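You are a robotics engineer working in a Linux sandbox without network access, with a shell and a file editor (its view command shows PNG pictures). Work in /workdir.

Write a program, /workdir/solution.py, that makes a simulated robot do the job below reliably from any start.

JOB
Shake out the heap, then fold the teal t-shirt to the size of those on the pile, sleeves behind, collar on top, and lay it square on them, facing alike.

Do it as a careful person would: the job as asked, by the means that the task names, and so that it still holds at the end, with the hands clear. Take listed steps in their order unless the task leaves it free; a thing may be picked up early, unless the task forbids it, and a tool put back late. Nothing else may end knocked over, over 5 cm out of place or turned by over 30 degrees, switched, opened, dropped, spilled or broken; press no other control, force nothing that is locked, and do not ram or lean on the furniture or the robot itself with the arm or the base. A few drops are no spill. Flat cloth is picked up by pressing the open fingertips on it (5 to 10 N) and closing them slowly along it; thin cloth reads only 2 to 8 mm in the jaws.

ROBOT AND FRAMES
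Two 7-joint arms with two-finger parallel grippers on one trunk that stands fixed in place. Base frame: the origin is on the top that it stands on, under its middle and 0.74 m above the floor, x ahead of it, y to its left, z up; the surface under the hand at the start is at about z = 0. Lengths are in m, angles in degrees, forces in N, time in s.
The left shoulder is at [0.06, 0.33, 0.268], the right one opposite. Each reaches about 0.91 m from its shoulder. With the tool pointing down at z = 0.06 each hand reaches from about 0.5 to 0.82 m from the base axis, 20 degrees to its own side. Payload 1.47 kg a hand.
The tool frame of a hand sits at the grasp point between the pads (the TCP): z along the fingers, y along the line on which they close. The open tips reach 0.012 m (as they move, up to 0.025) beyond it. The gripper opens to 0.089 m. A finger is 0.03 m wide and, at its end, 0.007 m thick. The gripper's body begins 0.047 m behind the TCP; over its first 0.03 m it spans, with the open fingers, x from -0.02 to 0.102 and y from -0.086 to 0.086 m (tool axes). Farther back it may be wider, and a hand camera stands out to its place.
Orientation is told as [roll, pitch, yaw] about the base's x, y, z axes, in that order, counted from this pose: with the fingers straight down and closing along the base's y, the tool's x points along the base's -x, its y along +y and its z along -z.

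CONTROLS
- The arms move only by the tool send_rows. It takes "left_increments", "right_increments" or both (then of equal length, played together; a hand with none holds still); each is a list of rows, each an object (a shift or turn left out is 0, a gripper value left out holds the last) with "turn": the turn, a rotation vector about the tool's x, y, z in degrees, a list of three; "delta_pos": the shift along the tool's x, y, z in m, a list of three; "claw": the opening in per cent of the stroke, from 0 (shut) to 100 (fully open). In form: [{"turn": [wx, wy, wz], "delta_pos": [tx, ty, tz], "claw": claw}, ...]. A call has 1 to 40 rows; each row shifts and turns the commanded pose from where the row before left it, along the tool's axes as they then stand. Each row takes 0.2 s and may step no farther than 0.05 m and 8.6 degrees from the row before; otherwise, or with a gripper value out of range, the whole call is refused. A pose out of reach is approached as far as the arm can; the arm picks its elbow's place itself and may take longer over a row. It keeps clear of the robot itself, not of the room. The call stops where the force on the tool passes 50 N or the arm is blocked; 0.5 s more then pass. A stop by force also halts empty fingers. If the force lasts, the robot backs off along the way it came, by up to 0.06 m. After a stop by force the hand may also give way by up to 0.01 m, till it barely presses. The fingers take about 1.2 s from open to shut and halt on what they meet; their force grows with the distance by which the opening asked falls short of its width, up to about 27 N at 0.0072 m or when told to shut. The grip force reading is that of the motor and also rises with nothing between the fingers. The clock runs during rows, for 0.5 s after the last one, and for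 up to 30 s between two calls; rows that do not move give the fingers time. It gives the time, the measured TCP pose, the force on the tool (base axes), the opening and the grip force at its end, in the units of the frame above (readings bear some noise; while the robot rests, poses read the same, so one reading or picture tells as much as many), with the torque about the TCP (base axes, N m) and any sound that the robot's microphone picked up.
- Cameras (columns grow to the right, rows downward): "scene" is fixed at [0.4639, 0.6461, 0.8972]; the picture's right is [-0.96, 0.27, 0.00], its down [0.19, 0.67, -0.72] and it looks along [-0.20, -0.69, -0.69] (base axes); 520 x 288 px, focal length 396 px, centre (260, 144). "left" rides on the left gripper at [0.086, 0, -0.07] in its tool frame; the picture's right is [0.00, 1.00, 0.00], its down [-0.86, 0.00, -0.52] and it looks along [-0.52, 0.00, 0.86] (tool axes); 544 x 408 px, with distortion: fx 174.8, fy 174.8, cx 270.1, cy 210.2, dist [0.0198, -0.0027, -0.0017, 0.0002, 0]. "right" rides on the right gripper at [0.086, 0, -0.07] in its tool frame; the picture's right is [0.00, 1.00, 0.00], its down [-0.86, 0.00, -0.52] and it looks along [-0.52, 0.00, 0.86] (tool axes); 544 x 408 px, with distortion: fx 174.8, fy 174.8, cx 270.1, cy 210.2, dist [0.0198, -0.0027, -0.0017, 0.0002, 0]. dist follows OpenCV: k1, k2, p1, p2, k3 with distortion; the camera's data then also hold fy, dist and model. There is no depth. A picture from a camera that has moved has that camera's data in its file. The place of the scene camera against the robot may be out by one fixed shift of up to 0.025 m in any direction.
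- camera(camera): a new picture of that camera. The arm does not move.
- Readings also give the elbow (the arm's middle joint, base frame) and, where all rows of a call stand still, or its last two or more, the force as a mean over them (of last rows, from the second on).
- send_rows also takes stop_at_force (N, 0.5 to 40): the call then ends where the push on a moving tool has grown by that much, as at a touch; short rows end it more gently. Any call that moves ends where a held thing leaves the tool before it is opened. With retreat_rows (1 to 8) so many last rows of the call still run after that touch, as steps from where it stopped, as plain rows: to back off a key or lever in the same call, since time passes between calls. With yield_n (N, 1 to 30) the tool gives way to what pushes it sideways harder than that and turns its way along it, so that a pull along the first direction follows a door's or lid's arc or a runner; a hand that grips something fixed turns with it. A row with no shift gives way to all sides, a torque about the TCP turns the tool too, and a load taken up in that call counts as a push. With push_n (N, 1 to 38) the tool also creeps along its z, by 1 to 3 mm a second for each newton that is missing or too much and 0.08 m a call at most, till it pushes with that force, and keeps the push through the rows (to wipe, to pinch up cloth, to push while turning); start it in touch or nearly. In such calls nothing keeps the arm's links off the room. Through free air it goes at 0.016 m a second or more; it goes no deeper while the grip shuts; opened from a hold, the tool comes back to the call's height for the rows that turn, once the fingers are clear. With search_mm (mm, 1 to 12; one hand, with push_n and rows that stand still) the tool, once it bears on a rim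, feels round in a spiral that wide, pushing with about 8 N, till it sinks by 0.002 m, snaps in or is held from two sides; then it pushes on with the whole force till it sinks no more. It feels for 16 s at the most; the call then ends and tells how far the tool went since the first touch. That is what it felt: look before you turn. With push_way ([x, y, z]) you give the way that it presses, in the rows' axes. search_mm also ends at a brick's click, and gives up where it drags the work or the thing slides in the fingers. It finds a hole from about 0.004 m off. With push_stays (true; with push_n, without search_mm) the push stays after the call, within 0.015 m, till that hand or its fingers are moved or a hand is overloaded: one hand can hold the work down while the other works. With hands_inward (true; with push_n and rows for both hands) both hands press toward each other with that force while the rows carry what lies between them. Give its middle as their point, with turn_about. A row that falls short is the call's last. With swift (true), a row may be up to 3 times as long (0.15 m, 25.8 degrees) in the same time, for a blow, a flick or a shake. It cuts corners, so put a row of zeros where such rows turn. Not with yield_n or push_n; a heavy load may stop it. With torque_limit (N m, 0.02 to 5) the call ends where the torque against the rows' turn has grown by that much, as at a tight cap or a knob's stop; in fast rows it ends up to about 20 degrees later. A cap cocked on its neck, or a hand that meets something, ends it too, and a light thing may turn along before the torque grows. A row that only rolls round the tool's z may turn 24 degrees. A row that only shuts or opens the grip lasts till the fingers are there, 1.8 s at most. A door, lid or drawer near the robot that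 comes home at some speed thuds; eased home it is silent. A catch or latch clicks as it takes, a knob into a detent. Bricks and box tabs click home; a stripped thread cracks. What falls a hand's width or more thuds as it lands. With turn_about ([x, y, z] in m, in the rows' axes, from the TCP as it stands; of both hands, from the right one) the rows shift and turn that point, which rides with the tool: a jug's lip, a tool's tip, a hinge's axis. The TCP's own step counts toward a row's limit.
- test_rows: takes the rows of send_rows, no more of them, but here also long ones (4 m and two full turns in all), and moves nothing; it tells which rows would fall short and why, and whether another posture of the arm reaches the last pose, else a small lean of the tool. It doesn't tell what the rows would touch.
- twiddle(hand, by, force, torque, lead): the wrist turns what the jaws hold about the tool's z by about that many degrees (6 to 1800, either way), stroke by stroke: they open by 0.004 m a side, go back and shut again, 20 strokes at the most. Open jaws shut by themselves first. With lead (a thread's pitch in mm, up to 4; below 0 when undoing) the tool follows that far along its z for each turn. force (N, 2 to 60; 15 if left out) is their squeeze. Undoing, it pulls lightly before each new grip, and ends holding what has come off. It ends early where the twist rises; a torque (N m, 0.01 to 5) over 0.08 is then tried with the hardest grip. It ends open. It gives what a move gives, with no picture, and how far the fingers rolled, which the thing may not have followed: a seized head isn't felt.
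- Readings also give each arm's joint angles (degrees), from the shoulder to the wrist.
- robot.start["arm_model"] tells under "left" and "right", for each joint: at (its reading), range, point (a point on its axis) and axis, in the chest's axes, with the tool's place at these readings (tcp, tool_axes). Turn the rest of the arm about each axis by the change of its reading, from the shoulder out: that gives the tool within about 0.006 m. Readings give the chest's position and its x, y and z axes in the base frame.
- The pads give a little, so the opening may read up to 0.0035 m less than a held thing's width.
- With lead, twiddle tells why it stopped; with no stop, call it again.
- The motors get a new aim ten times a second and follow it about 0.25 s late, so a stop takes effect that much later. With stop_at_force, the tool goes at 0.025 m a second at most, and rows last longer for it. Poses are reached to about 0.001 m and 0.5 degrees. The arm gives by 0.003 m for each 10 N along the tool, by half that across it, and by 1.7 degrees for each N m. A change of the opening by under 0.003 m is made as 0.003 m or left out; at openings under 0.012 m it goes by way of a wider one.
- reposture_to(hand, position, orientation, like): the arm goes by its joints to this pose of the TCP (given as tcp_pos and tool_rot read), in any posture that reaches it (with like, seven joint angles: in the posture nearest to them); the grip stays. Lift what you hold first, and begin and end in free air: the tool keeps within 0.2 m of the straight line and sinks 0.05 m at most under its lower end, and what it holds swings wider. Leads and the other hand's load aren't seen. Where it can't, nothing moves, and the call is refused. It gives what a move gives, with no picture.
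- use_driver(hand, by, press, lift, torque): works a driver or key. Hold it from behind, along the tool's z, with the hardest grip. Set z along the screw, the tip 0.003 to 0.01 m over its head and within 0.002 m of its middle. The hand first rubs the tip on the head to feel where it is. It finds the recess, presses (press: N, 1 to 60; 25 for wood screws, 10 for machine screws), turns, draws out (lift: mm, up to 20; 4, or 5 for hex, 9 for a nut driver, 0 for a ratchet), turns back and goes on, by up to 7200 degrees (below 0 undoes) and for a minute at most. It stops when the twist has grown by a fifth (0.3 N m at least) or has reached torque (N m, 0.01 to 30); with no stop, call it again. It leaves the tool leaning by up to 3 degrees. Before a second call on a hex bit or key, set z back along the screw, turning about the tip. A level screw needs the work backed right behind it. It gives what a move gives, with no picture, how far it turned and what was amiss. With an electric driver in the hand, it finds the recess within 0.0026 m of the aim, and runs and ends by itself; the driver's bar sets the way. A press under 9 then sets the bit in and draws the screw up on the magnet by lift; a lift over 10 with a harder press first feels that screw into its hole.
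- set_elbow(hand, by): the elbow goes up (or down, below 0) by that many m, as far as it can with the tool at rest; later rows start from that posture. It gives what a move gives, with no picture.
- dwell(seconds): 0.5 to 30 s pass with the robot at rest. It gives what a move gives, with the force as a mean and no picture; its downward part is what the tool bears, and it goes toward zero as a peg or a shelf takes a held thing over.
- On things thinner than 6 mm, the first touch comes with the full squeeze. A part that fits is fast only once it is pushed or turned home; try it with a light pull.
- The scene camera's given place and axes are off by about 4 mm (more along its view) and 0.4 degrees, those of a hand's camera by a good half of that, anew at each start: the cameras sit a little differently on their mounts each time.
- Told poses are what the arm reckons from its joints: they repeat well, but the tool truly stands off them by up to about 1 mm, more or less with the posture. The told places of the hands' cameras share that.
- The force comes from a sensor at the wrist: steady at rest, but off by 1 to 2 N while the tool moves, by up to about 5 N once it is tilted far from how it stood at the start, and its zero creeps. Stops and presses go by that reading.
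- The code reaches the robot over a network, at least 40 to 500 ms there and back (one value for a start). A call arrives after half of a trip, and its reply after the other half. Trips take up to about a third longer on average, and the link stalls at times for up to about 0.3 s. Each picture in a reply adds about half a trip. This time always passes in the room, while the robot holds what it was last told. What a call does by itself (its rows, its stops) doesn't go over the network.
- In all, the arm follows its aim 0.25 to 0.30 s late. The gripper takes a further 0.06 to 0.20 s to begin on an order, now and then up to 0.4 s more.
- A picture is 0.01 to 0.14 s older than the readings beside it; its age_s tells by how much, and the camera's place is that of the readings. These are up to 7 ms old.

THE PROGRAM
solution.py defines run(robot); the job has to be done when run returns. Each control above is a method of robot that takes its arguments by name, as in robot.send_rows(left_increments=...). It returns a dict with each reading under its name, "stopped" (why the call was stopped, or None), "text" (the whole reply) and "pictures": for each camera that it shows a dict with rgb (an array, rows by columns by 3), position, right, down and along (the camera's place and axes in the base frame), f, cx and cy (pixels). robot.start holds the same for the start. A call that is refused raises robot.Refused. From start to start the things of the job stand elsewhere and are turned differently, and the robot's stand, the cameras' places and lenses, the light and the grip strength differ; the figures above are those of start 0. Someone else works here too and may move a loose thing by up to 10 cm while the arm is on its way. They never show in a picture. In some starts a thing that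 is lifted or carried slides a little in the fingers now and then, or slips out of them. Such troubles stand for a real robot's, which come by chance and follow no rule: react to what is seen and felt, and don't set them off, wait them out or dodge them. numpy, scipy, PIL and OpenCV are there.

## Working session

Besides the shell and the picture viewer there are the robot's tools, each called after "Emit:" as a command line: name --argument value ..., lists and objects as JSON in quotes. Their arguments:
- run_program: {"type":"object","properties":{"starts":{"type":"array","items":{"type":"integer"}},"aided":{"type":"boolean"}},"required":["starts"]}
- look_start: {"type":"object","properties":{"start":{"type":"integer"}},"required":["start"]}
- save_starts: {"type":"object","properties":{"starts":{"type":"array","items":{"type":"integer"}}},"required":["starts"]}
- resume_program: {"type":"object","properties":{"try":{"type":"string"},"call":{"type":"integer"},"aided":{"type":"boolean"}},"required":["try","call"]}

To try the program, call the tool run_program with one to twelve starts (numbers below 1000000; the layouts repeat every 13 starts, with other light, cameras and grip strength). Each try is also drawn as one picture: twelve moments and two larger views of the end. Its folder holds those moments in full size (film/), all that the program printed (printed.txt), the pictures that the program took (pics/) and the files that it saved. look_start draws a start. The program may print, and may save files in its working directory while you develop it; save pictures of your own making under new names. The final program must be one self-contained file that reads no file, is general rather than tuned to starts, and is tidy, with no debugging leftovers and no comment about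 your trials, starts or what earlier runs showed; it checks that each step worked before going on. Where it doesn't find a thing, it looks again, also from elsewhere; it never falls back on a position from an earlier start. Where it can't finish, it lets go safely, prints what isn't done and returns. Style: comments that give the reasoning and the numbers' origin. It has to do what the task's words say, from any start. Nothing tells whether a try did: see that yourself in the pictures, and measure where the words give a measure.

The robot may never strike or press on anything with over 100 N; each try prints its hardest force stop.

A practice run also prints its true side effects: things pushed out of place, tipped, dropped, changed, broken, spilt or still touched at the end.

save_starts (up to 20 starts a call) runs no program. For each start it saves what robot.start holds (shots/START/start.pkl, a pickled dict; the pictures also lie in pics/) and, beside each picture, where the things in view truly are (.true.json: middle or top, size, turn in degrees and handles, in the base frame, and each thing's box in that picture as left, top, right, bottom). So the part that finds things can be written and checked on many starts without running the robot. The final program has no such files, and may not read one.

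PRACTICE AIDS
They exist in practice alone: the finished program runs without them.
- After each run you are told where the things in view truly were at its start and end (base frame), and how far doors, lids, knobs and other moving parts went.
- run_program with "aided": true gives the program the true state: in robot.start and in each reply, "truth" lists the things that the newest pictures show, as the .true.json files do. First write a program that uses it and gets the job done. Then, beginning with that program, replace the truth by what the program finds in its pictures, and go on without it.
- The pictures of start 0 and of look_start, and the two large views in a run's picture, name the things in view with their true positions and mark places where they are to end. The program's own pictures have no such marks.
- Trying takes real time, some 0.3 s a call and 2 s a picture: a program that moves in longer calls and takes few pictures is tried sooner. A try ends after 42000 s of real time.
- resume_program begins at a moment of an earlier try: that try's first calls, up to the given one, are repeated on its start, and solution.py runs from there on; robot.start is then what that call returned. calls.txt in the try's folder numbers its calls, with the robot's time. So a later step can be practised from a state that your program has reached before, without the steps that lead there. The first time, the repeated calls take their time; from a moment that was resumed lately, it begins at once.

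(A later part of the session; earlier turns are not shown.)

```bash
cd /workdir/dev; cat src/i_job.py
```

```text
# ---------------------------------------------------------------- the job

BEND = 0.0075       # the cloth that the bend of a crease takes up
RIDGE = 0.07        # the height of a ridge that is gathered twice with the whole stroke


class Job(Worker):
    """Shakes the shirt out, lays it flat, folds its sides under, and halves it on the way to the pile.

    Each stage first looks whether the stage before has worked, then does its part, and returns
    the next stage."""

    def __init__(self, robot):
        super().__init__(robot)
        self.turnings = 0        # since the shirt was last shaken out
        self.setbacks = 0
        # Once the shirt has been laid down by one side: the ways to its hem and to its other side.
        self.to_hem = self.to_free = None
        self.creased = False     # whether it was then held along a crease

    # ---- shaking out

    def hang(self, cloth, tips):
        """The left hand lifts the shirt by one of tips, shakes it, and trails it along the table."""
        middle = self.middle_run()

        def option(tip, beyond):
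            grasp, out = cloth.tip_near(tip, self.inset())
            pinch = Pinch(grasp, across(out), READY, twists=ANY_TWIST, surface=0.006)
            # The shirt is 0.5 m long from corner to corner.
            top = self.spot(0.17, middle + beyond, 0.5)

            def to(point, choices=HIGH_LEANS, weight=0.2):
                return through([point], 0, (-90, 0, 90), choices, weight)

            return pinch, {"left": [
                pinch.approach(),
                through([above(0.7 * grasp + 0.3 * self.room.place(0.17, middle), 0.22)], 0, (-50, 0, 50), HIGH_LEANS, 0.3),
                to(self.spot(0.17, middle, 0.42)), to(top), Step([[top - [0, 0, 0.11], top] * 3]),
                to(self.spot(0.16, middle - 0.05, 0.27)), to(self.spot(0.15, middle - 0.29, 0.03), LOW_LEANS, 0.5)]}

        pinch, plan = self.first_with_room((option(tip, beyond) for tip in tips for beyond in (0.2, 0.14)),
                                           "lifting the shirt")
        self.take(plan, {"left": pinch})
        self.carry(plan.legs[1:4], speed=0.35)
        self.shake(plan.legs[4])
        note("hung")
        self.carry(plan.legs[5:], speed=0.3)
        note("trailed")

    def shake_out(self, cloth):
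        """Hangs the shirt from one end after another, and spreads it between the last two.

        What trails farthest behind the hand is a sleeve or a corner of the hem. Spread between a
        sleeve and the opposite corner, the shirt shows its collar and one whole side."""
        self.turnings, self.to_hem = 0, None
        # Tips at the wall are those that were held last time, and one that gave trouble is passed over.
        tips = sorted(cloth.sharpest(), key=lambda tip: self.room.depth(tip) < 0.14)[self.setbacks % 3:]
        for _ in range(4):
            if not self.body.holding:
                self.hang(cloth, tips)
            cloth = self.find_shirt((0.03, 0.3))
            if cloth is None:
                break
            end = cloth.farthest(-self.room.left)
            # From a true end it trails 0.37 m or more.
            length = np.linalg.norm(end - self.body.aim["left"][:2])
            note("length", length=length)
            if length > 0.36:
                grasp, out = cloth.tip_near(end, self.inset())
                try:
                    self.spread({"right": Pinch(grasp, across(out), twists=ANY_TWIST, surface=0.005)}, 0.47, Lay(0.3))
                    return self.flatten
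                except Missed:
                    self.misses += 1
                    self.release(["right"])
            else:
                tips = sorted(cloth.sharpest(), key=lambda tip: self.room.run(tip) < self.room.run(end) - 0.06)
                self.release()
        raise Failure("the shirt stays tangled")

    def spread(self, pinches, widest, lay, turns=None):
        """Both hands lift the shirt, pull it taut (widest apart at most), shake it and lay it down.

        turns gives a hand a turn of its own on the way."""
        body, room = self.body, self.room
        held = {h: pinches[h].point if h in pinches else body.aim[h][:2] for h in HANDS}
        width = min(widest, np.linalg.norm(held["left"] - held["right"]))
        turns = {h: wrap(heading(room.left) - heading(held["left"] - held["right"]) + (turns or {}).get(h, 0))
                 for h in HANDS}
        twists, high = (-35, 0, 35), lay.hanging + 0.035

        def place(hand, width, middle, depth, z):
            return self.spot(depth, middle + SIDES[hand] * width / 2, z)

        def laying(hand, width, middle, front):
            at, depth = partial(place, hand, width, middle), lay.held_at(front)
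            first, second, last = ([at(*point) for point in stretch] for stretch in lay.way(front))
            return [Step([[at(depth, high)]]), Step([[at(depth - 0.06 * lay.toward, high - 0.01), at(depth, high)] * 2]),
                    Step([first]), through(second, turns[hand], twists, HIGH_LEANS, 0.7, lay.pitch / 2 * room.ahead),
                    through(last, turns[hand], (-20, 0, 20), LOW_LEANS, 4, lay.pitch * room.ahead)]

        def lifting(hand, middle, front):
            top = place(hand, width, middle, lay.held_at(front), high)
            return [pinches[hand].approach() if hand in pinches else STAY,
                    through([above(0.6 * held[hand] + 0.4 * top[:2], 0.2)], 0.4 * turns[hand], twists, HIGH_LEANS, 0.3),
                    through([top], turns[hand], twists, HIGH_LEANS, 0.5),
                    *laying(hand, max(width, widest - 0.04), middle, front)]

        (middle, front), plan = self.first_with_room(((s, {h: lifting(h, *s) for h in HANDS}) for s in self.sites(lay.front)),
                                                     "spreading the shirt", body.LEAST_MARGIN)
        self.take(plan, pinches)
        self.carry(plan.legs[1:3], speed=0.3)
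        for apart in np.arange(widest, width + 0.005, -0.03):
            plan = body.search({h: [Step([[place(h, apart, middle, lay.held_at(front), high)]])] for h in HANDS})
            if plan.margin >= body.LEAST_MARGIN:
                body.move(plan.legs, speed=0.025, stop_at_force=2.5)
                break
        # Cloth that is laid down stretched would spring back into folds.
        width = np.linalg.norm((body.aim["left"] - body.aim["right"])[:2]) - 0.015
        note("stretched", width=width, site=np.round([middle, front], 3), start=lay.front)
        _, plan = self.first_with_room(((w, {h: laying(h, w, middle, front - less) for h in HANDS})
                                        for w in (width, width - 0.03) for less in (0, 0.03, 0.07)),
                                       "laying the shirt down", body.LEAST_MARGIN)
        body.go(plan.legs[:1])
        self.shake(plan.legs[1])
        self.carry(plan.legs[2:3], speed=0.03)      # slowly, while the swinging dies down
        note("still", photos=len(pinches) == 2)
        self.carry(plan.legs[3:], speed=0.16)
        note("spread", lay="%s%+d" % ("tuck" if lay.tuck else "flip", lay.toward), pitch=[round(body.aim[h][4:] @ room.ahead) for h in HANDS])
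        self.to_free, self.creased = -lay.toward * room.ahead, False
        self.release()

    def sites(self, front):
        """Runs at which both hands might lay the shirt, each with a depth as near to front as may be."""
        room, middle = self.room, self.middle_run()
        shifts = [0, -0.035] + ([0.035] if middle + 0.3 < room.run(room.pile.corners()).min() else [])
        # The shirt has to stay in front of the post or an arm that stands between the hands.
        columns = [np.zeros(2)] + [arm.base for arm in self.body.arms.values()]
        front = min([front] + [room.depth(c) - 0.085 for c in columns if abs(room.run(c) - middle) < 0.2])
        return [(middle + shift, front - less) for less in (0, 0.02, 0.045, 0.09) for shift in shifts]

    # ---- laying it flat

    def flatten(self):
        """Takes the shirt, however it lies, one step nearer to lying face up with its sides folded under."""
        cloth = self.find_shirt()
        if cloth is None or self.room.run(cloth.centre) > self.middle_run() + 0.17:
            return self.fetch(cloth)
        self.turnings += 1
        if self.to_hem is not None and cloth.print is not None and cloth.area > 0.075 and self.turnings < 9:
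            sheet = Sheet(cloth, self.to_hem, self.to_free)
            note("sheet", cloth=cloth, frame=sheet.frame, **sheet.faults())
            if max(sheet.faults().values()) < 1:
                return self.fold_side(sheet)
        match = cloth.match(self.to_free)
        parts = match.parts
        note("match", cloth=cloth, match=match)
        face_up = cloth.print is not None and np.linalg.norm(match.frame.local(cloth.print) - [0, OUTLINE.PRINT]) < 0.05
        # The outline meets a tangle's rim by up to 0.46; a true match shows its collar, and its
        # sleeve or else its side.
        known = (match.score > 0.48 and parts["collar"] + parts["sleeve"] > 1.05
                 or cloth.area > 0.088 and parts["collar"] > 0.7 and parts["side"] > 0.55)
        # Spread by one side it covers 0.08 square metres or more, unless a part is caught in a fold.
        if cloth.area < (0.062 if self.to_hem is None else 0.079) or self.turnings > 6 or not (match.score > 0.42 if face_up else known and cloth.print is None):
            return self.shake_out(cloth)
        return self.smooth(cloth, match, face_up)

    def smooth(self, cloth, match, face_up):
        """Hung from one shoulder and the hem's corner below it, the shirt has no part that could
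        droop, so it can be laid down flat, and face up."""
        frame = match.frame
        tip = cloth.nearest(frame.at(match.side * (OUTLINE.HALF_WIDTH + 0.03), OUTLINE.LENGTH + 0.04))
        # Where the hem lies folded over on top, the fingers catch that flap, which runs mirrored.
        crease = cloth.flap_on_top(match)
        down = frame.down if crease is None else mirrored(frame.down, crease)
        note("flap", top=crease is not None)
        hem = Pinch(cloth.tip_near(tip, self.inset() - 0.003)[0], across(down), twists=(0, -20, 20, -40, 40), surface=0.005)
        # A sleeve that will lie on top must not cover the print, so its shoulder is taken farther out.
        # The hem's flap would stay hooked over the line between the hands, if that passed beneath it.
        x, at_hem = 0.14 if crease is not None else 0.115 if face_up else 0.125, self.hand_toward(frame.down)
        outward = np.sign(match.side * frame.side @ self.room.ahead)
        self.spread({at_hem: hem, OTHER[at_hem]: Pinch(self.shoulder(cloth, frame, match.side * x), frame.side, twists=(0, -15, 15))},
                    0.37, Lay(OUTLINE.HALF_SPAN + x, outward if face_up else -outward, face_up),
                    {at_hem: heading(frame.down) - heading(down)})
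        self.to_hem = -SIDES[at_hem] * self.room.left
        return self.flatten

    def hand_toward(self, way):
        return "left" if way @ self.room.left > 0 else "right"

    def shoulder(self, cloth, frame, x):
        edge = cloth.edge(frame.at(x, OUTLINE.top_edge(x)), -frame.down, 0.03)
        return cloth.nearest(edge + (self.inset() + 0.003) * frame.down, 0.016)

    # ---- folding

    def strip_width(self):
        """The width to fold to: less than the pile's, as the creases ease when the shirt is carried."""
        return self.room.pile.width - V["narrower"]

    def fold_side(self, sheet):
        """Takes the flat shirt by both ends of a crease, and folds the side beyond it under."""
        cloth, frame, side, corner = sheet.cloth, sheet.frame, sheet.side, sheet.corner
        at_hem, half = self.hand_toward(frame.down), self.strip_width() / 2
        edge, strays = sheet.crease()
        neck, kite, tip = side * edge.local(np.array([frame.origin, cloth.print, corner.tip]))[:, 0]
        note("crease", strays=strays, neck=neck, kite=kite, tip=tip)

        def pinches(x, hem, **how):
            hem = cloth.edge(hem, frame.down, 0.04) - self.inset() * frame.down
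            return {hand: Pinch(place, side * frame.side, twists=(0, -15, 15), **how)
                    for hand, place in ((at_hem, hem), (OTHER[at_hem], self.shoulder(cloth, frame, side * x)))}

        # The creases run together a little toward the hem, which must not show at the end.
        hem = corner.tip - (OUTLINE.HALF_WIDTH - half - BEND + V["taper"]) * corner.out
        if self.creased and strays < 0.012 and abs(neck - half) < 0.016 and abs(kite - half) < 0.02 and tip > 2 * half + 0.02:
            x = (3 * half - neck) / 2 + BEND
            too_wide = side * edge.local(hem)[0] - (neck + x - 2 * V["taper"])
            self.tuck(pinches(x, hem - max(too_wide, too_wide / 2) * corner.out, one_sided=1), neck + x)
            return self.stack
        self.spread(pinches(half + BEND, hem), 0.38,
                    Lay(OUTLINE.HALF_SPAN + half + BEND, np.sign(self.to_free @ self.room.ahead), True))
        self.creased = True
        note("first crease")
        return self.flatten

    def tuck(self, pinches, width):
        """Swings the shirt's middle up about its first crease, till the second side hangs free, and
        lays it back on that side."""
        along = unit(pinches["left"].point - pinches["right"].point)
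        out = across(along) * np.sign(across(along) @ self.to_free)
        high = width - V["rise"]
        back = high - 0.03

        def steps(hand):
            # The hands draw apart by a few millimetres, so that the crease between them is straight.
            start = pinches[hand].point - 0.004 * SIDES[hand] * along
            way = [(0.35 * back, 0.65 * high, 0, 0.5), (back, high, 0, 0.5), (0.055, 0.06, -15, 1), (-V["drag"], 0.014, -30, 4)]
            return [pinches[hand].approach()] + [through([above(start - gone * out, z)], 0, (0, -15, 15), LOW_LEANS, weight, pitch * out)
                                                 for gone, z, pitch, weight in way]

        _, plan = self.first_with_room([(0, {h: steps(h) for h in HANDS})], "folding the second side")
        self.take(plan, pinches)
        self.carry(plan.legs[1:3], speed=0.14)
        note("raised", photos=True)
        self.carry(plan.legs[3:], speed=0.12)
        note("spread", lay="second", pitch=[round(self.body.aim[h][4:] @ out) for h in HANDS])
        self.to_free, self.creased = -self.to_free, False
        self.release()

    def unfold(self, cloth):
        """Lifts a badly folded strip by the ends of its first crease, so that it falls open again."""
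        room, out = self.room, self.to_free
        tips = {h: cloth.farthest(unit(out - side * room.left)) for h, side in SIDES.items()}
        self.spread({h: Pinch(cloth.nearest(tip, self.inset()), out, twists=(0, -15, 15), surface=0.005) for h, tip in tips.items()},
                    0.38, Lay(OUTLINE.HALF_SPAN + self.strip_width() / 2 - 0.01, np.sign(out @ room.ahead), True))
        self.turnings = 2
        return self.flatten

    def stack(self):
        """Lifts the strip by its middle, which folds the hem behind, and lays it on the pile."""
        depth = self.room.depth(self.body.aim["left"][:2] + 0.11 * self.to_free)
        cloth = self.find_shirt((depth - 0.13, depth + 0.13), 0.03, 0.009)
        if cloth is None or cloth.print is None:
            return self.flatten
        strip = Strip(cloth, self.to_hem)
        note("measure", width=strip.width, length=strip.length, uneven=strip.uneven, collar=strip.collar)
        if strip.length < 0.38 or strip.width > 0.25:
            return self.flatten
        faults = [abs(strip.width - self.strip_width()), strip.uneven, OUTLINE.LENGTH + 0.005 - strip.length,
                  0.025 if strip.collar is None else abs(strip.collar[0])]
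        if max(faults) > (0.018 if self.body.clock() < V["patience"] / 2 else 0.03):
            return self.unfold(cloth)
        # The upper half has to cover the hem.
        self.to_pile(strip.frame, max(self.find_pile().length + V["fold"], strip.length / 2))
        return self.inspect

    # ---- onto the pile, and off it again

    def round_base(self, hand, start, end):
        """Three places on the way from start to end that keep hanging cloth off the arm's own base."""
        base = self.body.arms[hand].base
        away = np.linspace(start, end, 5)[1:-1] - base
        return base + away * np.maximum(1, 0.25 / np.linalg.norm(away, axis=1))[:, None]

    def way_to_pile(self, hand, turn, start, fold):
        """Steps that lift the shirt at start, and lay it on the pile from its collar to its fold."""
        pile, hanging = self.room.pile, fold - RIDGE
        onward, high = pile.frame.down, pile.top + hanging + 0.045
        # The bend of the fold takes up 0.01 m.
        end = pile.frame.at(0, (pile.length - fold + 0.01) / 2 + hanging)
        # The shirt is drawn along for the last bit, which pulls its lower half straight.
        over = end - (hanging + V["pull"]) * onward
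        via = self.round_base(hand, start, over)

        def to(points, z, share, pitch, weight):
            way = direction(heading(onward) + (share - 1) * turn)
            choices = pitches(way, range(-60, 31, 15), (-20, -8, 0, 8, 20))
            # A lean to the side would hang the shirt askew.
            return Step(through([above(p, z) for p in points], share * turn, (0,), choices).choices,
                        weight * (((choices @ way + pitch) / 30) ** 2 + (choices @ across(way) / 7) ** 2))

        # Fingers that point toward the collar bend the hanging shirt so that its sides stay shut.
        pitch = V["pitch"]
        return [Step([[above(start, 0.012)]]), to([start], hanging / 2, 0, 15, 0.7), to([start], hanging + 0.035, 0, 30, 0.7),
                *(to([place], high - pile.top * (pile.outside(place) > 0.16), share, 30, 0.5)
                  for place, share in zip(via, (0.25, 0.5, 0.75))),
                to([over], high, 1, pitch, 5), Step([[above(over, high - 0.03)]]),
                to([(over + end) / 2], pile.top + hanging / 2 + 0.022, 1, pitch - 5, 3), to([end], pile.top + V["endz"], 1, pitch - 10, 3)]

    def raise_ridge(self, frame, fold):
        """Pinches up a ridge across the strip at fold and leaves it standing; gives its middle.

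        A hand at each side keeps it straight, and holds each folded side to the layers above it."""
        def pinch(x, one_sided=0.0):
            return Pinch(frame.at(x, fold), -frame.down, STROKE, one_sided, surface=0.007, easy_tilt=18 if x else 3)

        options = [{h: pinch(x * side) for h, side in SIDES.items()} for x in (0.048, -0.048, 0.06, -0.06) if V["two"]]
        pinches, plan = self.first_with_room(((o, {h: [p.approach()] for h, p in o.items()})
                                              for o in options + [{h: pinch(0, 0.5)} for h in HANDS[::-1]]), "raising a ridge")
        self.take(plan, pinches)
        note("ridge", gaps=[round(self.body.gap(h) * 1000, 1) for h in pinches], tilts=[round(self.body.aim[h][4:] @ frame.side) for h in pinches], photos=True)
        self.release()
        return np.mean([p.point for p in pinches.values()], 0)

    def to_pile(self, frame, fold):
        """Lifts the strip by a ridge across it at fold, which folds the hem behind, and lays it on the pile.

        The ridge is gathered twice, so that the fingers reach the sleeves beneath it and hold them, too."""
        body, pile = self.body, self.room.pile
        pinch = Pinch(self.raise_ridge(frame, fold), -frame.down, STROKE, 1, surface=0.009, easy_tilt=3)

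        def options():
            for hand, arm in body.arms.items():
                # The wrist cannot turn all round, so the longer way may be the only one.
                swing = wrap(heading(pile.middle - arm.base) - heading(pinch.point - arm.base))
                for turn in wrap(heading(pile.frame.down) - heading(frame.down)) + np.array([0, -360, 360]):
                    if abs(turn - swing) < 240 and np.linalg.norm(pile.middle - arm.base) < 0.8:
                        # Tilted fingers would press beside the middle, and miss a sleeve.
                        yield (hand, turn), {hand: [pinch.approach((0, -6, 6, -12, 12, -20, 20))] + self.way_to_pile(hand, turn, pinch.point, fold)}

        (hand, turn), plan = self.first_with_room(options(), "carrying the folded shirt", 1)
        self.take(plan, {hand: pinch})
        note("gathered", gap=body.gap(hand) * 1000, photos=True)
        note("leans", leans=[hand, round(turn), round(plan.legs[0][hand][-1, 4:] @ frame.side)] + [np.round([l[hand][-1, 4:] @ w, l[hand][-1, 4:] @ across(w)]).astype(int).tolist() for l, w in zip(plan.legs[2:], direction(heading(frame.down) + turn * np.array([0, 0, .25, .5, .75, 1, 1, 1, 1])).T)])
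        self.carry(plan.legs[1:4], speed=0.14)
        note("lifted", photos=True)
        self.carry(plan.legs[4:8], speed=0.2)
        self.carry(plan.legs[8:9], speed=0.025)      # slowly, while the swinging dies down
        note("over pile", photos=True)
        self.carry(plan.legs[9:], speed=0.1)
        note("on pile", photos=True)
        self.release(depth=0.07)

    def inspect(self):
        """Looks whether the shirt lies neatly on the pile."""
        pile = self.room.pile
        shots = self.look_down_on(pile.corners(), 1.5)
        note("end", view=TopView(self.room, shots, 0.065))
        packet = Packet(self.room, shots)
        note("packet", thickness=packet.thickness, shift=packet.shift.round(3), collar=packet.collar, overhang=packet.overhang.ravel().round(3))
        if V["again"]:
            note("placed", photos=True)
            return self.fetch(None)
        if packet.collar is not None and abs(packet.collar[0]) < 0.025 and packet.overhang.max() < 0.025 and packet.thickness > 0.008:
            return None
        if self.body.clock() > V["patience"]:
            return None
        return self.fetch(None)

    def fetch(self, cloth):
        """Brings the shirt back between the arms: from where cloth lies, or else from the pile."""
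        room, pile = self.room, self.room.pile
        goal = room.place(0.2, self.middle_run() - 0.05)
        places = [pile.middle + 0.03 * self.misses * direction(130 * self.misses)] if cloth is None else [
            cloth.nearest(cloth.centre, 0.03), cloth.nearest(goal, 0.03)]

        def option(hand, place):
            pinch = Pinch(place, room.left, READY, twists=ANY_TWIST, surface=0.008 + pile.top * (pile.outside(place) == 0))
            way = [[above(place, 0.28)], [above(p, 0.3) for p in self.round_base(hand, place, goal)]]
            return (hand, pinch), {hand: [pinch.approach()] + [through(w, 0, (-60, 0, 60), HIGH_LEANS, 0.3) for w in way]
                                   + [through([above(goal, 0.08)], 0, (-90, 0, 90), LOW_LEANS, 0.3)]}

        (hand, pinch), plan = self.first_with_room((option(h, p) for p in places for h in HANDS[::-1]), "fetching the shirt")
        self.take(plan, {hand: pinch})
        self.carry(plan.legs[1:])
        note("fetched", photos=True)
        self.release()
        return self.flatten

    def run(self):
        self.body.grip({h: READY for h in HANDS})
        self.find_pile()
        stage = self.flatten
        while stage and self.setbacks < 12 and self.body.clock() < 1500:
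            try:
                stage = stage()
            except Missed as failure:
                note("MISSED", why=failure)
                self.misses += 1
                self.setbacks += 1
                self.let_go()
            except Failure as failure:
                note("FAILED", why=failure)
                self.setbacks += 1
                self.turnings += 2
                self.to_free = self.to_hem = None
                self.let_go()
                stage = self.flatten
```

```bash
cd /workdir/dev; cat src/f_shirt.py src/g_pile.py
```

```text
# ---------------------------------------------------------------- the shirt's shape

class Outline:
    """The outline of the flat shirt, as measured in top views: x across from its middle, y down
    from the collar's tips. Each stretch is named after the part that it bounds."""

    HALF = [("collar", 0, 0.012), ("collar", 0.033, 0.009), ("collar", 0.052, 0.0),
            ("shoulder", 0.066, 0.013), ("sleeve", 0.136, 0.042), ("sleeve", 0.195, 0.072),
            ("sleeve", 0.247, 0.106), ("sleeve", 0.203, 0.188), ("side", 0.163, 0.180),
            ("side", 0.154, 0.26), ("hem", 0.150, 0.42), (None, 0, 0.42)]
    LENGTH, HALF_WIDTH = 0.42, 0.152
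    HALF_SPAN = 0.235    # from the middle to a cuff, less the cloth that a pinch takes up
    PRINT = 0.135        # y of the print on the chest

    def __init__(self):
        points, normals, names = [], [], []
        for (name, *a), (_, *b) in zip(self.HALF, self.HALF[1:]):
            step = np.subtract(b, a)
            count = max(1, round(np.linalg.norm(step) / 0.008))
            points += [a + step * (k + 0.5) / count for k in range(count)]
            normals += [-across(unit(step))] * count
            names += [name] * count
        self.points = np.vstack([points, np.multiply(points, [-1, 1])])
        self.normals = np.vstack([normals, np.multiply(normals, [-1, 1])])
        self.names = np.array(names * 2)

    def top_edge(self, x):
        """y of the shoulder line at x."""
        return np.interp(abs(x), *np.array([p[1:] for p in self.HALF[:7]]).T)


OUTLINE = Outline()


class Frame:
    """Axes on the table for a flat thing: y runs along down, x a quarter turn to its right.

    So on a shirt that lies face down, x points to its wearer's left."""

    def __init__(self, origin, down):
        self.origin, self.down = np.asarray(origin, float), unit(down)
        self.side = -across(self.down)

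    def at(self, x, y):
        return self.origin + np.multiply.outer(x, self.side) + np.multiply.outer(y, self.down)

    def local(self, points):
        return (points - self.origin) @ np.array([self.side, self.down]).T


# The shirt's frame; the sign of x on the side that was matched; how well the outline meets the
# rim in all (0 to 1), and for each part of that side.
Match = namedtuple("Match", "frame side score parts")
# A corner's place, and the directions in which its two edges lead up to it.
Corner = namedtuple("Corner", "tip out down")


class Cloth:
    """The shirt's silhouette in a top view."""

    def __init__(self, view, mask):
        self.view, self.mask = view, mask
        self.points = view.xy[mask]
        self.area = mask.sum() * CELL ** 2
        self.centre = self.points.mean(0)
        coloured = view.xy[mask & (view.warm > 0.5)]
        self.print = coloured.mean(0) if len(coloured) * CELL ** 2 > 4e-5 else None
        inside, outside = ndimage.distance_transform_edt(mask), ndimage.distance_transform_edt(~mask)
        self.distance = ndimage.gaussian_filter((outside - inside + mask - 0.5) * CELL, 1.0)
        by_depth, by_run = np.gradient(ndimage.gaussian_filter(self.distance, 1.5), CELL)
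        self.outward = -by_depth[..., None] * view.room.ahead - by_run[..., None] * view.room.left
        self.rim = mask & (inside < 1.2)

    def tip_near(self, point, inset):
        """Where to pinch the tip at a point of the rim, and the way that it points. The place
        lies inset within the rim, if the tip is wide enough, so that both fingers stand on cloth."""
        away = np.linalg.norm(self.points - point, axis=1)
        fit = np.minimum(-self.distance[self.mask], inset) - 0.2 * away - (away > away.min() + 2 * inset)
        return self.points[np.argmax(fit)], unit(point - self.points[away < away.min() + 0.07].mean(0))

    def nearest(self, point, inset=0.0):
        """The nearest place that lies at least inset within the rim."""
        lacking = np.maximum(0, inset + self.distance[self.mask])
        return self.points[np.argmin(np.linalg.norm(self.points - point, axis=1) + 10 * lacking)]

    def farthest(self, way):
        reach = self.points @ way
        return self.points[reach > reach.max() - 0.004].mean(0)

    def edge(self, point, out, within=0.05):
        """Where the cloth ends on the line through point along out, over a finger's width."""
        along, beside = ((self.points - point) @ np.array([out, across(out)]).T).T
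        near = (np.abs(along) < within)
        ends = [along[near & (np.abs(beside - b) < 0.004)].max(initial=-within) for b in (-0.01, 0, 0.01)]
        return point + out * np.median(ends)

    def corner(self, out, down):
        """The corner that points between out and down, from straight lines through its two edges."""
        tip = self.farthest(unit(out + down))
        (a, b), (c, d) = ([self.edge(tip - back * way, other) for back in (0.045, 0.11)]
                          for way, other in ((out, down), (down, out)))
        return Corner(crossing([a, c], [b, d]), unit(a - b), unit(c - d))

    def sharpest(self, count=6):
        """Points of the rim with the least cloth around them: most often sleeves and corners."""
        around = ndimage.gaussian_filter(self.mask.astype(np.float32), 0.022 / CELL)[self.rim]
        found = []
        for point in self.view.xy[self.rim][np.argsort(around)]:
            if len(found) < count and all(np.linalg.norm(point - other) > 0.05 for other in found):
                found.append(point)
        return found

    def agreement(self, placings, slack):
        """How well each point of the outline meets the rim (0 to 1), for placings (n by 3: the
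        collar's place and the heading toward the hem)."""
        down = direction(placings[:, 2]).T
        axes = np.stack([-across(down.T).T, down], 1)
        points = placings[:, None, :2] + OUTLINE.points @ axes
        facing = (self.view.at(self.outward, points) * (OUTLINE.normals @ axes)).sum(-1)
        return np.exp(-(self.view.at(self.distance, points) / slack) ** 2) * np.clip((facing - 0.6) / 0.3, 0, 1)

    def match(self, out=None):
        """The side of the shirt that lies flattest; in doubt the one toward out."""
        return max((self.match_side(side) for side in (-1, 1)),
                   key=lambda match: match.score + 0.1 * (out is not None and match.side * match.frame.side @ out > 0))

    def match_side(self, side):
        """Lays the outline on the silhouette so that most of one side meets the rim. Collar,
        shoulder and sleeve count most, as folds may mimic the straight parts."""
        own = OUTLINE.points[:, 0] * side > 0
        weights = {"collar": (2, 2), "shoulder": (1, 2), "sleeve": (0.3, 1.5), "side": (0, 0.7), "hem": (0.3, 0.7)}
        weight = np.array([weights[name][int(mine)] for name, mine in zip(OUTLINE.names, own)])
        rim, outward = self.view.xy[self.rim][::3], self.outward[self.rim][::3]
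        facing = np.degrees(np.arctan2(outward[:, 1], outward[:, 0]))
        # The middles of collar and cuff are tried at each point of the rim.
        placings = []
        for mark in ([0, 0.012], [side * 0.225, 0.147]):
            k = np.argmin(np.linalg.norm(OUTLINE.points - mark, axis=1))
            for turn in range(-20, 21, 5):
                down = facing + turn + 90 - heading(OUTLINE.normals[k])
                offset = OUTLINE.points[k, 0] * direction(down - 90) + OUTLINE.points[k, 1] * direction(down)
                placings.append(np.column_stack([rim - offset.T, down]))
        placings = np.vstack(placings)
        steps = np.stack(np.meshgrid(*[[-1, 0, 1]] * 3), -1).reshape(-1, 3) * [1, 1, 250]
        for keep, step, slack in ((60, 0.006, 0.014), (30, 0.004, 0.011), (10, 0.002, 0.009), (4, 0.001, 0.009)):
            best = placings[np.argsort(self.agreement(placings, slack) @ weight)[-keep:]]
            placings = (best[:, None] + step * steps).reshape(-1, 3)
        best = placings[np.argmax(self.agreement(placings, 0.009) @ weight)]
        meets = self.agreement(best[None], 0.012)[0]
        return Match(Frame(best[:2], direction(best[2])), side, meets @ weight / weight.sum(),
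                     {name: meets[(OUTLINE.names == name) & own].mean() for name in weights})

    def flap_on_top(self, match):
        """The direction of the crease, where the shirt is folded from the matched corner of its
        hem to the other sleeve and the hem's part lies on top; else None."""
        frame, side = match.frame, match.side
        if match.parts["side"] < 0.2 or self.view.at(self.mask, frame.at(-side * 0.06, 0.37)):
            return None
        tip, armpit = self.farthest(unit(frame.down + 0.7 * side * frame.side)), frame.at(-side * 0.158, 0.15)
        beyond = side * across(unit(tip - armpit))
        first, second = (self.edge(armpit + share * (tip - armpit), beyond, 0.08) for share in (0.2, 0.75))
        crease = unit(second - first)
        # The flap's side seam then casts a thin shadow, which is sought within 0.04 m of its place.
        shifts, along = np.arange(-0.04, 0.041, 0.002), np.linspace(0, 1, 30)
        x = -side * (OUTLINE.HALF_WIDTH + shifts[:, None, None] * (1 - along) + shifts[:, None] * along)
        light = np.log(self.view.rgb[..., 1] + 5.0)
        before, on, after = (self.view.at(light, first + mirrored(frame.at(x + off, 0.23 + 0.14 * along) - first, crease))
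                             for off in (-0.005, 0, 0.005))
        # It darkens the cloth by 5 to 12 per cent; smooth cloth varies by under 2.
        return crease if np.percentile((before + after) / 2 - on, 30, axis=-1).max() > 0.035 else None


def collar_place(view, frame):
    """The neck's place in frame, if the collar's front seam shows near its origin; else None.

    The seam is an arc of 0.056 m about the neck, a tenth darker than the cloth beside it."""
    light = np.log(view.rgb[..., 1] + np.float32(5))
    places = np.mgrid[-0.046:0.047:CELL, -0.024:0.049:CELL].reshape(2, -1).T
    arc = direction(np.linspace(25, 155, 25)).T

    def along(radius):
        rows, columns = view.cell(frame.at(*(places[:, None] + radius * arc).T)).astype(np.float32).T
        return cv2.remap(light, columns, rows, cv2.INTER_LINEAR)

    dark = np.max([np.clip((along(r - 0.005) + along(r + 0.005)) / 2 - along(r), -0.08, 0.08).mean(1)
                   for r in (0.051, 0.056, 0.061)], 0)
    note("collar", dark=dark.max())
    return places[dark.argmax()] if dark.max() > 0.035 else None


class Sheet:
    """The shirt as it lies face up, its hem roughly along down and its unfolded side along out.

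    The frame starts between the collar's tips; side is the sign of x toward out."""

    def __init__(self, cloth, down, out):
        self.cloth = cloth
        rough = Frame(cloth.print - OUTLINE.PRINT * down, down)
        self.collar = collar_place(cloth.view, rough)
        middle = 0 if self.collar is None else self.collar[0]
        x, y = rough.local(cloth.points).T
        neck = rough.at(middle, np.mean([y[np.abs(x - middle - tip) < 0.02].min(initial=0.1) for tip in (-0.05, 0.05)]))
        self.corner = cloth.corner(out, down)
        self.frame = Frame(neck, self.corner.tip - OUTLINE.HALF_WIDTH * self.corner.out - neck)
        self.side = np.sign(out @ self.frame.side)

    def faults(self):
        """How far it is from lying flat, in several respects; over 1 is too far."""
        frame, cloth, corner = self.frame, self.cloth, self.corner
        places = self.side * np.linspace(-0.05, 0.11, 9)
        hem = np.array([frame.local(cloth.edge(frame.at(x, OUTLINE.LENGTH), frame.down, 0.06))[1] for x in places])
        return {"collar": 2 * (self.collar is None),
                "length": abs(hem[:6].mean() - OUTLINE.LENGTH - 0.005) / 0.026,
                "hem": np.ptp(hem - np.polyval(np.polyfit(places, hem, 1), places)) / 0.016,
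                "corner": abs(corner.out @ corner.down) / 0.3,
                "print": abs(frame.local(cloth.print)[0]) / 0.03}

    def crease(self):
        """A frame on the folded side's edge, level with the neck, and how far the edge strays from it."""
        frame, rows = self.frame, np.linspace(0.06, 0.39, 12)
        edge = np.array([frame.local(self.cloth.edge(frame.at(-self.side * 0.1, y), -self.side * frame.side, 0.08))[0] for y in rows])
        slope, offset = np.polyfit(rows, edge, 1)
        return Frame(frame.at(offset, 0), frame.down + slope * frame.side), np.abs(edge - offset - slope * rows).max()


class Strip:
    """The shirt with both its sides folded under; down tells roughly where its hem lies."""

    def __init__(self, cloth, down):
        self.frame = Frame(cloth.centre, down)
        for _ in range(2):
            x, y = self.frame.local(cloth.points).T
            self.length = np.ptp(y) + CELL
            # The rounded ends are left out.
            rows = y.min() + self.length * np.linspace(0.12, 0.92, 30)
            edges = np.array([np.percentile(x[np.abs(y - row) < 0.005], (0, 100)) for row in rows])
            slope, offset = np.polyfit(rows, edges.mean(1), 1)
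            self.frame = Frame(self.frame.at(offset + slope * y.min(), y.min()), self.frame.down + slope * self.frame.side)
        reach = (edges - (offset + slope * rows)[:, None]) * [-1, 1] + CELL / 2
        # The upper half will be the top, and the lower one may be narrower.
        self.width = 2 * np.median(reach[:15].mean(1))
        self.uneven = max(reach.max() - self.width / 2, self.width / 2 - reach[:15].min())
        self.collar = collar_place(TopView(cloth.view.room, cloth.view.shots, 0.018), self.frame)


# ---------------------------------------------------------------- the pile

def rectangle(points):
    """Middle, direction of the longer side, width and length of the least rectangle round points."""
    middle, (a, b), angle = cv2.minAreaRect(points.astype(np.float32))
    return np.array(middle), direction(angle + 90 * (b > a)), min(a, b) + CELL, max(a, b) + CELL


def print_place(room, shots, near):
    """Where the print is that two pictures show within 0.13 m of near, and how high."""
    spots = []
    for shot in shots:
        view = TopView(room, [shot], 0.06)
        within = ndimage.binary_fill_holes(view.teal > 0.33) & (np.linalg.norm(view.xy - near, axis=2) < 0.13)
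        spot = within & ndimage.binary_erosion(view.warm > 0.55)
        if spot.sum() * CELL ** 2 < 3e-4:
            raise Failure("the print of the top shirt on the pile was not seen")
        spots.append(above(view.xy[spot].mean(0), 0.06))
    return crossing([picture["position"] for picture, _ in shots], spots)


class Pile:
    """The folded shirts on their board. The frame starts in the middle of the collar's end."""

    def __init__(self, room, shots):
        """From two pictures, the first taken from straight above, where no side of it shows."""
        view, mask = self.patch(room, shots[0], 0.04)
        self.print = print_place(room, shots, view.xy[mask].mean(0))
        self.top = self.print[2]
        # The top shirt is widest about half its thickness below its top.
        view, mask = self.patch(room, shots[0], self.top - 0.012)
        self.middle, along, self.width, self.length = rectangle(view.xy[mask])
        whole = view.seen[ndimage.binary_dilation(mask, iterations=2) & ~mask].mean() > 0.93
        if not (whole and 0.015 < self.top < 0.15 and mask.sum() * CELL ** 2 > 0.85 * self.width * self.length):
            note("bad pile", view=view, whole=whole, top=self.top, w=self.width, l=self.length, a=mask.sum() * CELL ** 2)
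            raise Failure("the pile was not seen whole")
        # The print lies on the chest, beyond the middle as seen from the collar.
        down = along * np.sign((self.print[:2] - self.middle) @ along)
        self.frame = Frame(self.middle - down * self.length / 2, down)

    @staticmethod
    def patch(room, shot, height):
        view = TopView(room, [shot], height)
        on_wood = [mask for mask, wood in view.cloth_parts() if wood > 0.2]
        if not on_wood:
            raise Failure("the pile was not found")
        return view, on_wood[0]

    def outside(self, points):
        """How far points lie outside it, seen from above."""
        beyond = np.abs(self.frame.local(points[..., :2]) - [0, self.length / 2]) - [self.width / 2, self.length / 2]
        return np.linalg.norm(np.maximum(beyond, 0), axis=-1)

    def distance(self, points):
        return np.hypot(self.outside(points), np.maximum(points[..., 2] - self.top, 0))

    def corners(self):
        return self.frame.at(np.array([-1, 1, 1, -1]) * self.width / 2, np.array([0, 0, 1, 1]) * self.length)


class Packet:
    """The folded shirt as it lies on the pile, from two pictures as for the pile itself.

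    It has the pile's colour, so only its print, its collar and the cloth that reaches over the
    pile's edges can be told apart. That is enough, as its size was measured before."""

    def __init__(self, room, shots):
        pile = room.pile
        kite = print_place(room, shots, pile.middle)
        self.thickness = kite[2] - pile.top
        self.shift = pile.frame.local(kite[:2]) - [0, OUTLINE.PRINT]
        view = self.view = TopView(room, shots[:1], pile.top + 0.018)
        self.collar = collar_place(view, pile.frame)
        teal = ndimage.binary_opening(view.teal > 0.4, iterations=2) & (pile.outside(view.xy) < 0.1)
        local = pile.frame.local(view.xy[teal]) - [0, pile.length / 2]
        # Beyond the edges at -x and at the collar, then at +x and at the fold.
        self.overhang = np.array([-local.min(0), local.max(0)]) - [pile.width / 2, pile.length / 2]
```

```bash
cd /workdir/dev; cat src/e_steps.py src/h_worker.py
```

```text
# ---------------------------------------------------------------- steps that routes are made of

def leans(*sizes):
    return np.array([(0, 0)] + [size * direction(d) for size in sizes for d in range(0, 360, 45)])


HIGH_LEANS = leans(25, 45, 65, 85)     # under the shelf a raised hand has to lie nearly level
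LOW_LEANS = leans(15, 30, 45, 60)


def pitches(way, sizes, sideways=(0,)):
    """Leans toward way (below 0: away from it), which turn held cloth about its own edge."""
    return np.array([size * way + side * across(way) for size in sizes for side in sideways])


def through(points, turn=0.0, twists=(0,), choices=HIGH_LEANS, weight=1.0, liked=(0, 0)):
    """A step through points that ends turned by turn and any of twists, with any lean in choices."""
    ends = np.array([[turn + twist, *lean] for twist in twists for lean in choices])
    ways = np.zeros((len(ends), len(points), 6))
    ways[..., :3], ways[..., 3:] = points, ends[:, None]
    costs = np.abs(ends[:, 0] - turn) + np.linalg.norm(ends[:, 1:] - liked, axis=1)
    return Step(ways, weight * costs / 60)


def shortening(opening):
    """How far open fingertips stand back from shut ones: they swing on links of 0.055 m."""
    return 0.055 - np.sqrt(0.055 ** 2 - np.maximum(opening / 2 - 0.008, 0) ** 2)


class Pinch:
    """A place to pinch cloth. The fingers stand open along the line out, around middle.

    They meet at point. With one_sided (0 to 1), that is where the inner finger stands, and the outer
    one sweeps the cloth up to it, so that the rest of the shirt is not drawn along."""

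    HOVER = 0.007
    TILTS = (0, -12, 12, -24, 24, -36, 36)

    def __init__(self, middle, out, opening=0.034, one_sided=0.0, twists=(0,), surface=0.003, easy_tilt=18):
        self.middle, self.out, self.opening = np.asarray(middle, float), unit(out), opening
        self.reach = one_sided * opening / 2
        self.point = self.middle - self.reach * self.out
        self.twists, self.surface, self.easy_tilt = twists, surface, easy_tilt

    def approach(self, tilts=TILTS):
        """A step to just over the cloth.

        The hand may tilt about the closing line only, so that both fingers touch alike; their
        lower corners, 0.012 m from the middle, then come first."""
        ways, costs = [], []
        for twist in self.twists:
            for yaw in heading(self.out) + twist + np.array([-90, 90]):
                for tilt in tilts:
                    z = self.surface + self.HOVER + 0.012 * abs(np.sin(np.radians(tilt))) - shortening(self.opening)
                    ways.append(pose(self.middle, z, yaw, tilt * direction(yaw)))
                    costs.append((tilt / self.easy_tilt) ** 2 + abs(twist) / 20)
        return Step(ways, costs)


class Lay:
    """The way in which both hands lay down a shirt that reaches hanging below them.

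    They go toward the wall (toward = 1) or away from it (-1). What lay beyond the pinches hangs
    as a flap. With tuck it hangs in front and comes to lie beneath, and the same face stays up;
    otherwise the shirt is turned over."""

    def __init__(self, hanging, toward=1, tuck=False):
        self.hanging, self.toward, self.tuck = hanging, toward, tuck
        # Fingers that point at the wall get nearer to it than upright ones.
        self.back = 0.03 if toward < 0 else 0.08 if tuck else 0.06
        self.front = self.back + hanging
        # Fingers that point back at the shirt lay the crease in their jaws outward.
        self.pitch = -30 * toward * tuck

    def held_at(self, front):
        """The depth at which the shirt can swing freely."""
        return front if self.toward > 0 else 0.11

    def way(self, front):
        """Stretches of depths and heights between the depths back and front."""
        travel, start = front - self.back, front if self.toward > 0 else self.back
        # Cloth for which there is no room stays slack: beside the hands, or if these are to make
        # a crease, in the sleeve that touches first.
        length = travel if self.tuck else self.hanging
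        # The hands set off faster than they sink, so that the lowest tip trails.
        way = [[(0, length + 0.012)], [(0.07, length - 0.05), (min(length - 0.1, travel - 0.02), 0.1)], [(travel, 0.014)]]
        return [[(start - self.toward * gone, z) for gone, z in stretch] for stretch in way]


# ---------------------------------------------------------------- looking, taking and letting go

SIDES = {"left": -1, "right": 1}           # which way each hand lies along the table
ANY_TWIST = (0, -30, 30, -60, 60, 90)
V = dict(pull=0.015, again=False, two=True, fold=0.003, taper=0.006, narrower=0.011, pitch=45, patience=900, drag=0.005, rise=0.016, endz=0.025)


def note(*args, **more):
    pass


class Worker:
    """What all steps of the job are made of."""

    def __init__(self, robot):
        self.room = find_room([robot.start["pictures"][h] for h in HANDS])
        self.body = Body(robot, self.room)
        self.eyes = Eyes(self.body)
        self.misses = 0

    def spot(self, depth, run, z):
        return above(self.room.place(depth, run), z)

    def area(self, depths, runs):
        return np.array([self.room.place(d, r) for d in np.linspace(*depths, 5) for r in np.linspace(*runs, 7)])

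    def middle_run(self):
        """Where the shirt is worked on: between the arms, as far as the pile allows."""
        between = np.mean([self.room.run(arm.base) for arm in self.body.arms.values()])
        return np.clip(min(between, self.room.run(self.room.pile.corners()).min() - 0.25), 0.33, 0.47)

    def look(self, areas, roam=0.09):
        """Pictures of an area for each hand, from at most roam beside its middle."""
        steps = {h: [self.eyes.viewpoints(h, points, roam)] for h, points in areas.items()}
        self.body.begin(self.body.plan(steps, "a look"))
        return [self.eyes.shot(h) for h in areas]

    def halves(self, attempt):
        """The table's halves, to be looked at from another place at each attempt."""
        depths = [(0.1, 0.55), (0.02, 0.35), (0.25, 0.6)][attempt]
        return {"left": self.area(depths, (0.1, 0.55)), "right": self.area(depths, (0.62, 1.08))}

    def find_shirt(self, depths=(0.02, 0.45), roam=0.09, height=0.004):
        """The shirt as it lies beside the pile, or None. Where it is not seen whole, the free hands
        look from elsewhere."""
        middle = self.middle_run()
        areas = {h: self.area(depths, (middle - side * 0.09, middle + side * 0.28)) for h, side in SIDES.items()}
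        for attempt in range(3):
            shots = self.look({h: a for h, a in areas.items() if h not in self.body.holding}, roam)
            view = TopView(self.room, shots, height)
            parts = [mask for mask, wood in view.cloth_parts(self.room.pile.outside(view.xy) < 0.012) if wood < 0.2]
            areas, roam = self.halves(attempt), 0.09
            if parts:
                cloth = Cloth(view, parts[0])
                around = ndimage.binary_dilation(cloth.mask, iterations=3) & ~cloth.mask
                note("view", view=view, cloth=cloth, seen=view.seen[around].mean())
                if view.seen[around].mean() > (0.6 if self.body.holding else 0.97) or attempt == 2:
                    return cloth
                some = cloth.points[::len(cloth.points) // 30]
                areas = {h: some + 0.08 * (1 + attempt) * side * -self.room.left for h, side in SIDES.items()}
        return None

    def find_pile(self):
        """Measures the pile from above, searching the table for it where need be."""
        corners = self.room.pile.corners() if self.room.pile else None
        for attempt in range(3):
            if corners is None:
                view = TopView(self.room, self.look(self.halves(attempt)), 0.04)
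                on_wood = [mask for mask, wood in view.cloth_parts() if wood > 0.2]
                if not on_wood:
                    continue
                corners = cv2.boxPoints(cv2.minAreaRect(view.xy[on_wood[0]].astype(np.float32)))
            try:
                self.room.pile = Pile(self.room, self.look_down_on(corners, 1.3))
                note("pile", pile=self.room.pile)
                return self.room.pile
            except Failure as failure:
                note("no pile", why=failure)
                corners = None
        raise Failure("the pile was not found")

    def look_down_on(self, corners, scale):
        """Pictures of a rectangle enlarged by scale: from straight above, and from a little aside."""
        body, middle = self.body, corners.mean(0)
        rim = np.vstack(np.linspace(corners, np.roll(corners, 1, 0), 4)) - middle
        points = middle + np.vstack([rim * size for size in np.linspace(1.1, scale, 3)])
        hands = sorted(HANDS, key=lambda h: np.linalg.norm(middle - body.arms[h].base))
        hand, plan = self.first_with_room(((h, {h: [self.eyes.viewpoints(h, points, roam)]})
                                           for roam in (0.025, 0.05) for h in hands), "a look at the pile")
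        body.begin(plan)
        shots = [self.eyes.shot(hand)]
        plan = body.plan({hand: [self.eyes.sidestep(hand, middle + np.vstack([0.3 * rim, 0.7 * rim]))]}, "a second look")
        body.begin(plan)
        body.go(plan.legs, rest=1)
        return shots + [self.eyes.shot(hand)]

    def inset(self):
        """How far within an edge to pinch: half the opening and a little, more after a miss."""
        return 0.021 + 0.004 * (self.misses % 3)

    def take(self, plan, pinches):
        """Goes to the pinches with which plan begins, and makes them."""
        self.body.begin(plan)
        if any(p.opening > 0.06 for p in pinches.values()):
            self.body.grip({h: p.opening for h, p in pinches.items()})
            note("hump", photos=len(pinches) == 1)
        self.body.go(plan.legs[:1], {h: p.opening for h, p in pinches.items()})
        self.close(pinches)

    def close(self, pinches):
        """Presses the open fingers on the cloth with 8 N, and closes them slowly along it."""
        body = self.body
        rows = max(7, int(max(p.opening for p in pinches.values()) / 0.004) - 2)
        # Four rows pass till the fingers bear on the cloth. Rows that stand still would each wait
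        # for the fingers, so the hand rubs to and fro by a millimetre.
        shut = np.concatenate([np.zeros(3), np.linspace(0, 1, rows), np.ones(2)])
        rub = 0.0006 * (-1) ** np.arange(len(shut))
        # The hand makes up for the fingers' swing, a row later as they follow later.
        late = np.concatenate([[0], shut[:-1]])
        paths = {}
        for hand, pinch in pinches.items():
            closing = pose_axes(body.aim[hand])[:2, 1]
            inward = -closing * np.sign(closing @ pinch.out)
            paths[hand] = np.tile(body.aim[hand], (len(shut), 1))
            paths[hand][:, :2] += np.outer(late * pinch.reach, inward) + np.outer(rub, across(inward))
            paths[hand][:, 2] += 0.85 * (shortening(pinch.opening) - shortening(pinch.opening * (1 - late)))
            body.taken_at[hand] = body.aim[hand]
        body.holding |= set(pinches)
        body.send(paths, {h: p.opening * (1 - shut) for h, p in pinches.items()}, push_n=8)
        if any(body.gap(h) > 0.012 for h in pinches):
            body.grip({h: 0 for h in pinches})
        self.check_hold(Missed)
        self.misses = 0

    def check_hold(self, failure=Failure):
        # Empty jaws read 0, and a single sheet pinched double 1.6 mm.
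        for hand in self.body.holding:
            if self.body.gap(hand) < 0.0006:
                raise failure(f"the {hand} hand holds no cloth")

    def carry(self, legs, **options):
        self.body.go(legs, **options)
        self.check_hold()

    def shake(self, leg):
        """Plays each of a leg's waypoints as one swift row."""
        stopped = self.body.send({h: np.vstack([way, way[-1]]) for h, way in leg.items()}, swift=True)
        if stopped:
            raise Failure(stopped)
        self.check_hold()

    def release(self, hands=HANDS, depth=0.03):
        """Opens the hands that hold, and draws them back out of the cloth and up."""
        body, steps = self.body, {}
        for hand in sorted(body.holding & set(hands)):
            back = body.aim[hand][:3] - depth * pose_axes(body.aim[hand])[:, 2]
            ends = np.array([above(shift, z) for shift in leans(0.03, 0.06) for z in (CLEAR, CLEAR + 0.06)])
            steps[hand] = [Step([[back, above(back[:2] + end[:2], max(back[2], end[2]))] for end in ends],
                                20 * (np.linalg.norm(ends[:, :2], axis=1) - ends[:, 2]))]
        if steps:
            # Fingers that opened wide at once would shove the cloth.
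            body.grip({h: min(READY, body.gap(h) + 0.018) for h in steps})
            body.holding -= set(steps)
            body.move(body.search(steps).legs)
            body.grip({h: READY for h in steps})

    def let_go(self):
        """Lowers whatever is held onto the free part of the table, and opens the hands."""
        body = self.body
        self.release([h for h in HANDS if body.gap(h) < 0.0006])
        raised = [h for h in HANDS if h in body.holding and body.aim[h][2] > 0.12]
        for depth in (0.18, 0.28) if raised else ():
            plan = body.search({h: [through([self.spot(depth, np.clip(self.room.run(body.aim[h]), 0.2, 0.58), 0.08)],
                                            0, range(-120, 121, 60), LOW_LEANS, 0.1)] for h in raised})
            if plan.margin >= body.LEAST_MARGIN:
                with suppress(Failure):
                    body.begin(plan)
                    body.go(plan.legs)
                    break
        self.release()

    def first_with_room(self, options, what, enough=0.008):
        """The first of options (pairs of a label and steps) that leaves enough room, or else the
        cheapest; gives its label and plan."""
        found = []
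        for label, steps in options:
            plan = self.body.search(steps)
            note("plan", what=what, margin=plan.margin, cost=plan.cost)
            if plan.margin >= enough:
                return label, plan
            if plan.margin >= self.body.LEAST_MARGIN:
                found.append((label, plan))
        if not found:
            raise Failure(f"the arms have no room for {what}")
        return min(found, key=lambda f: f[1].cost)
```

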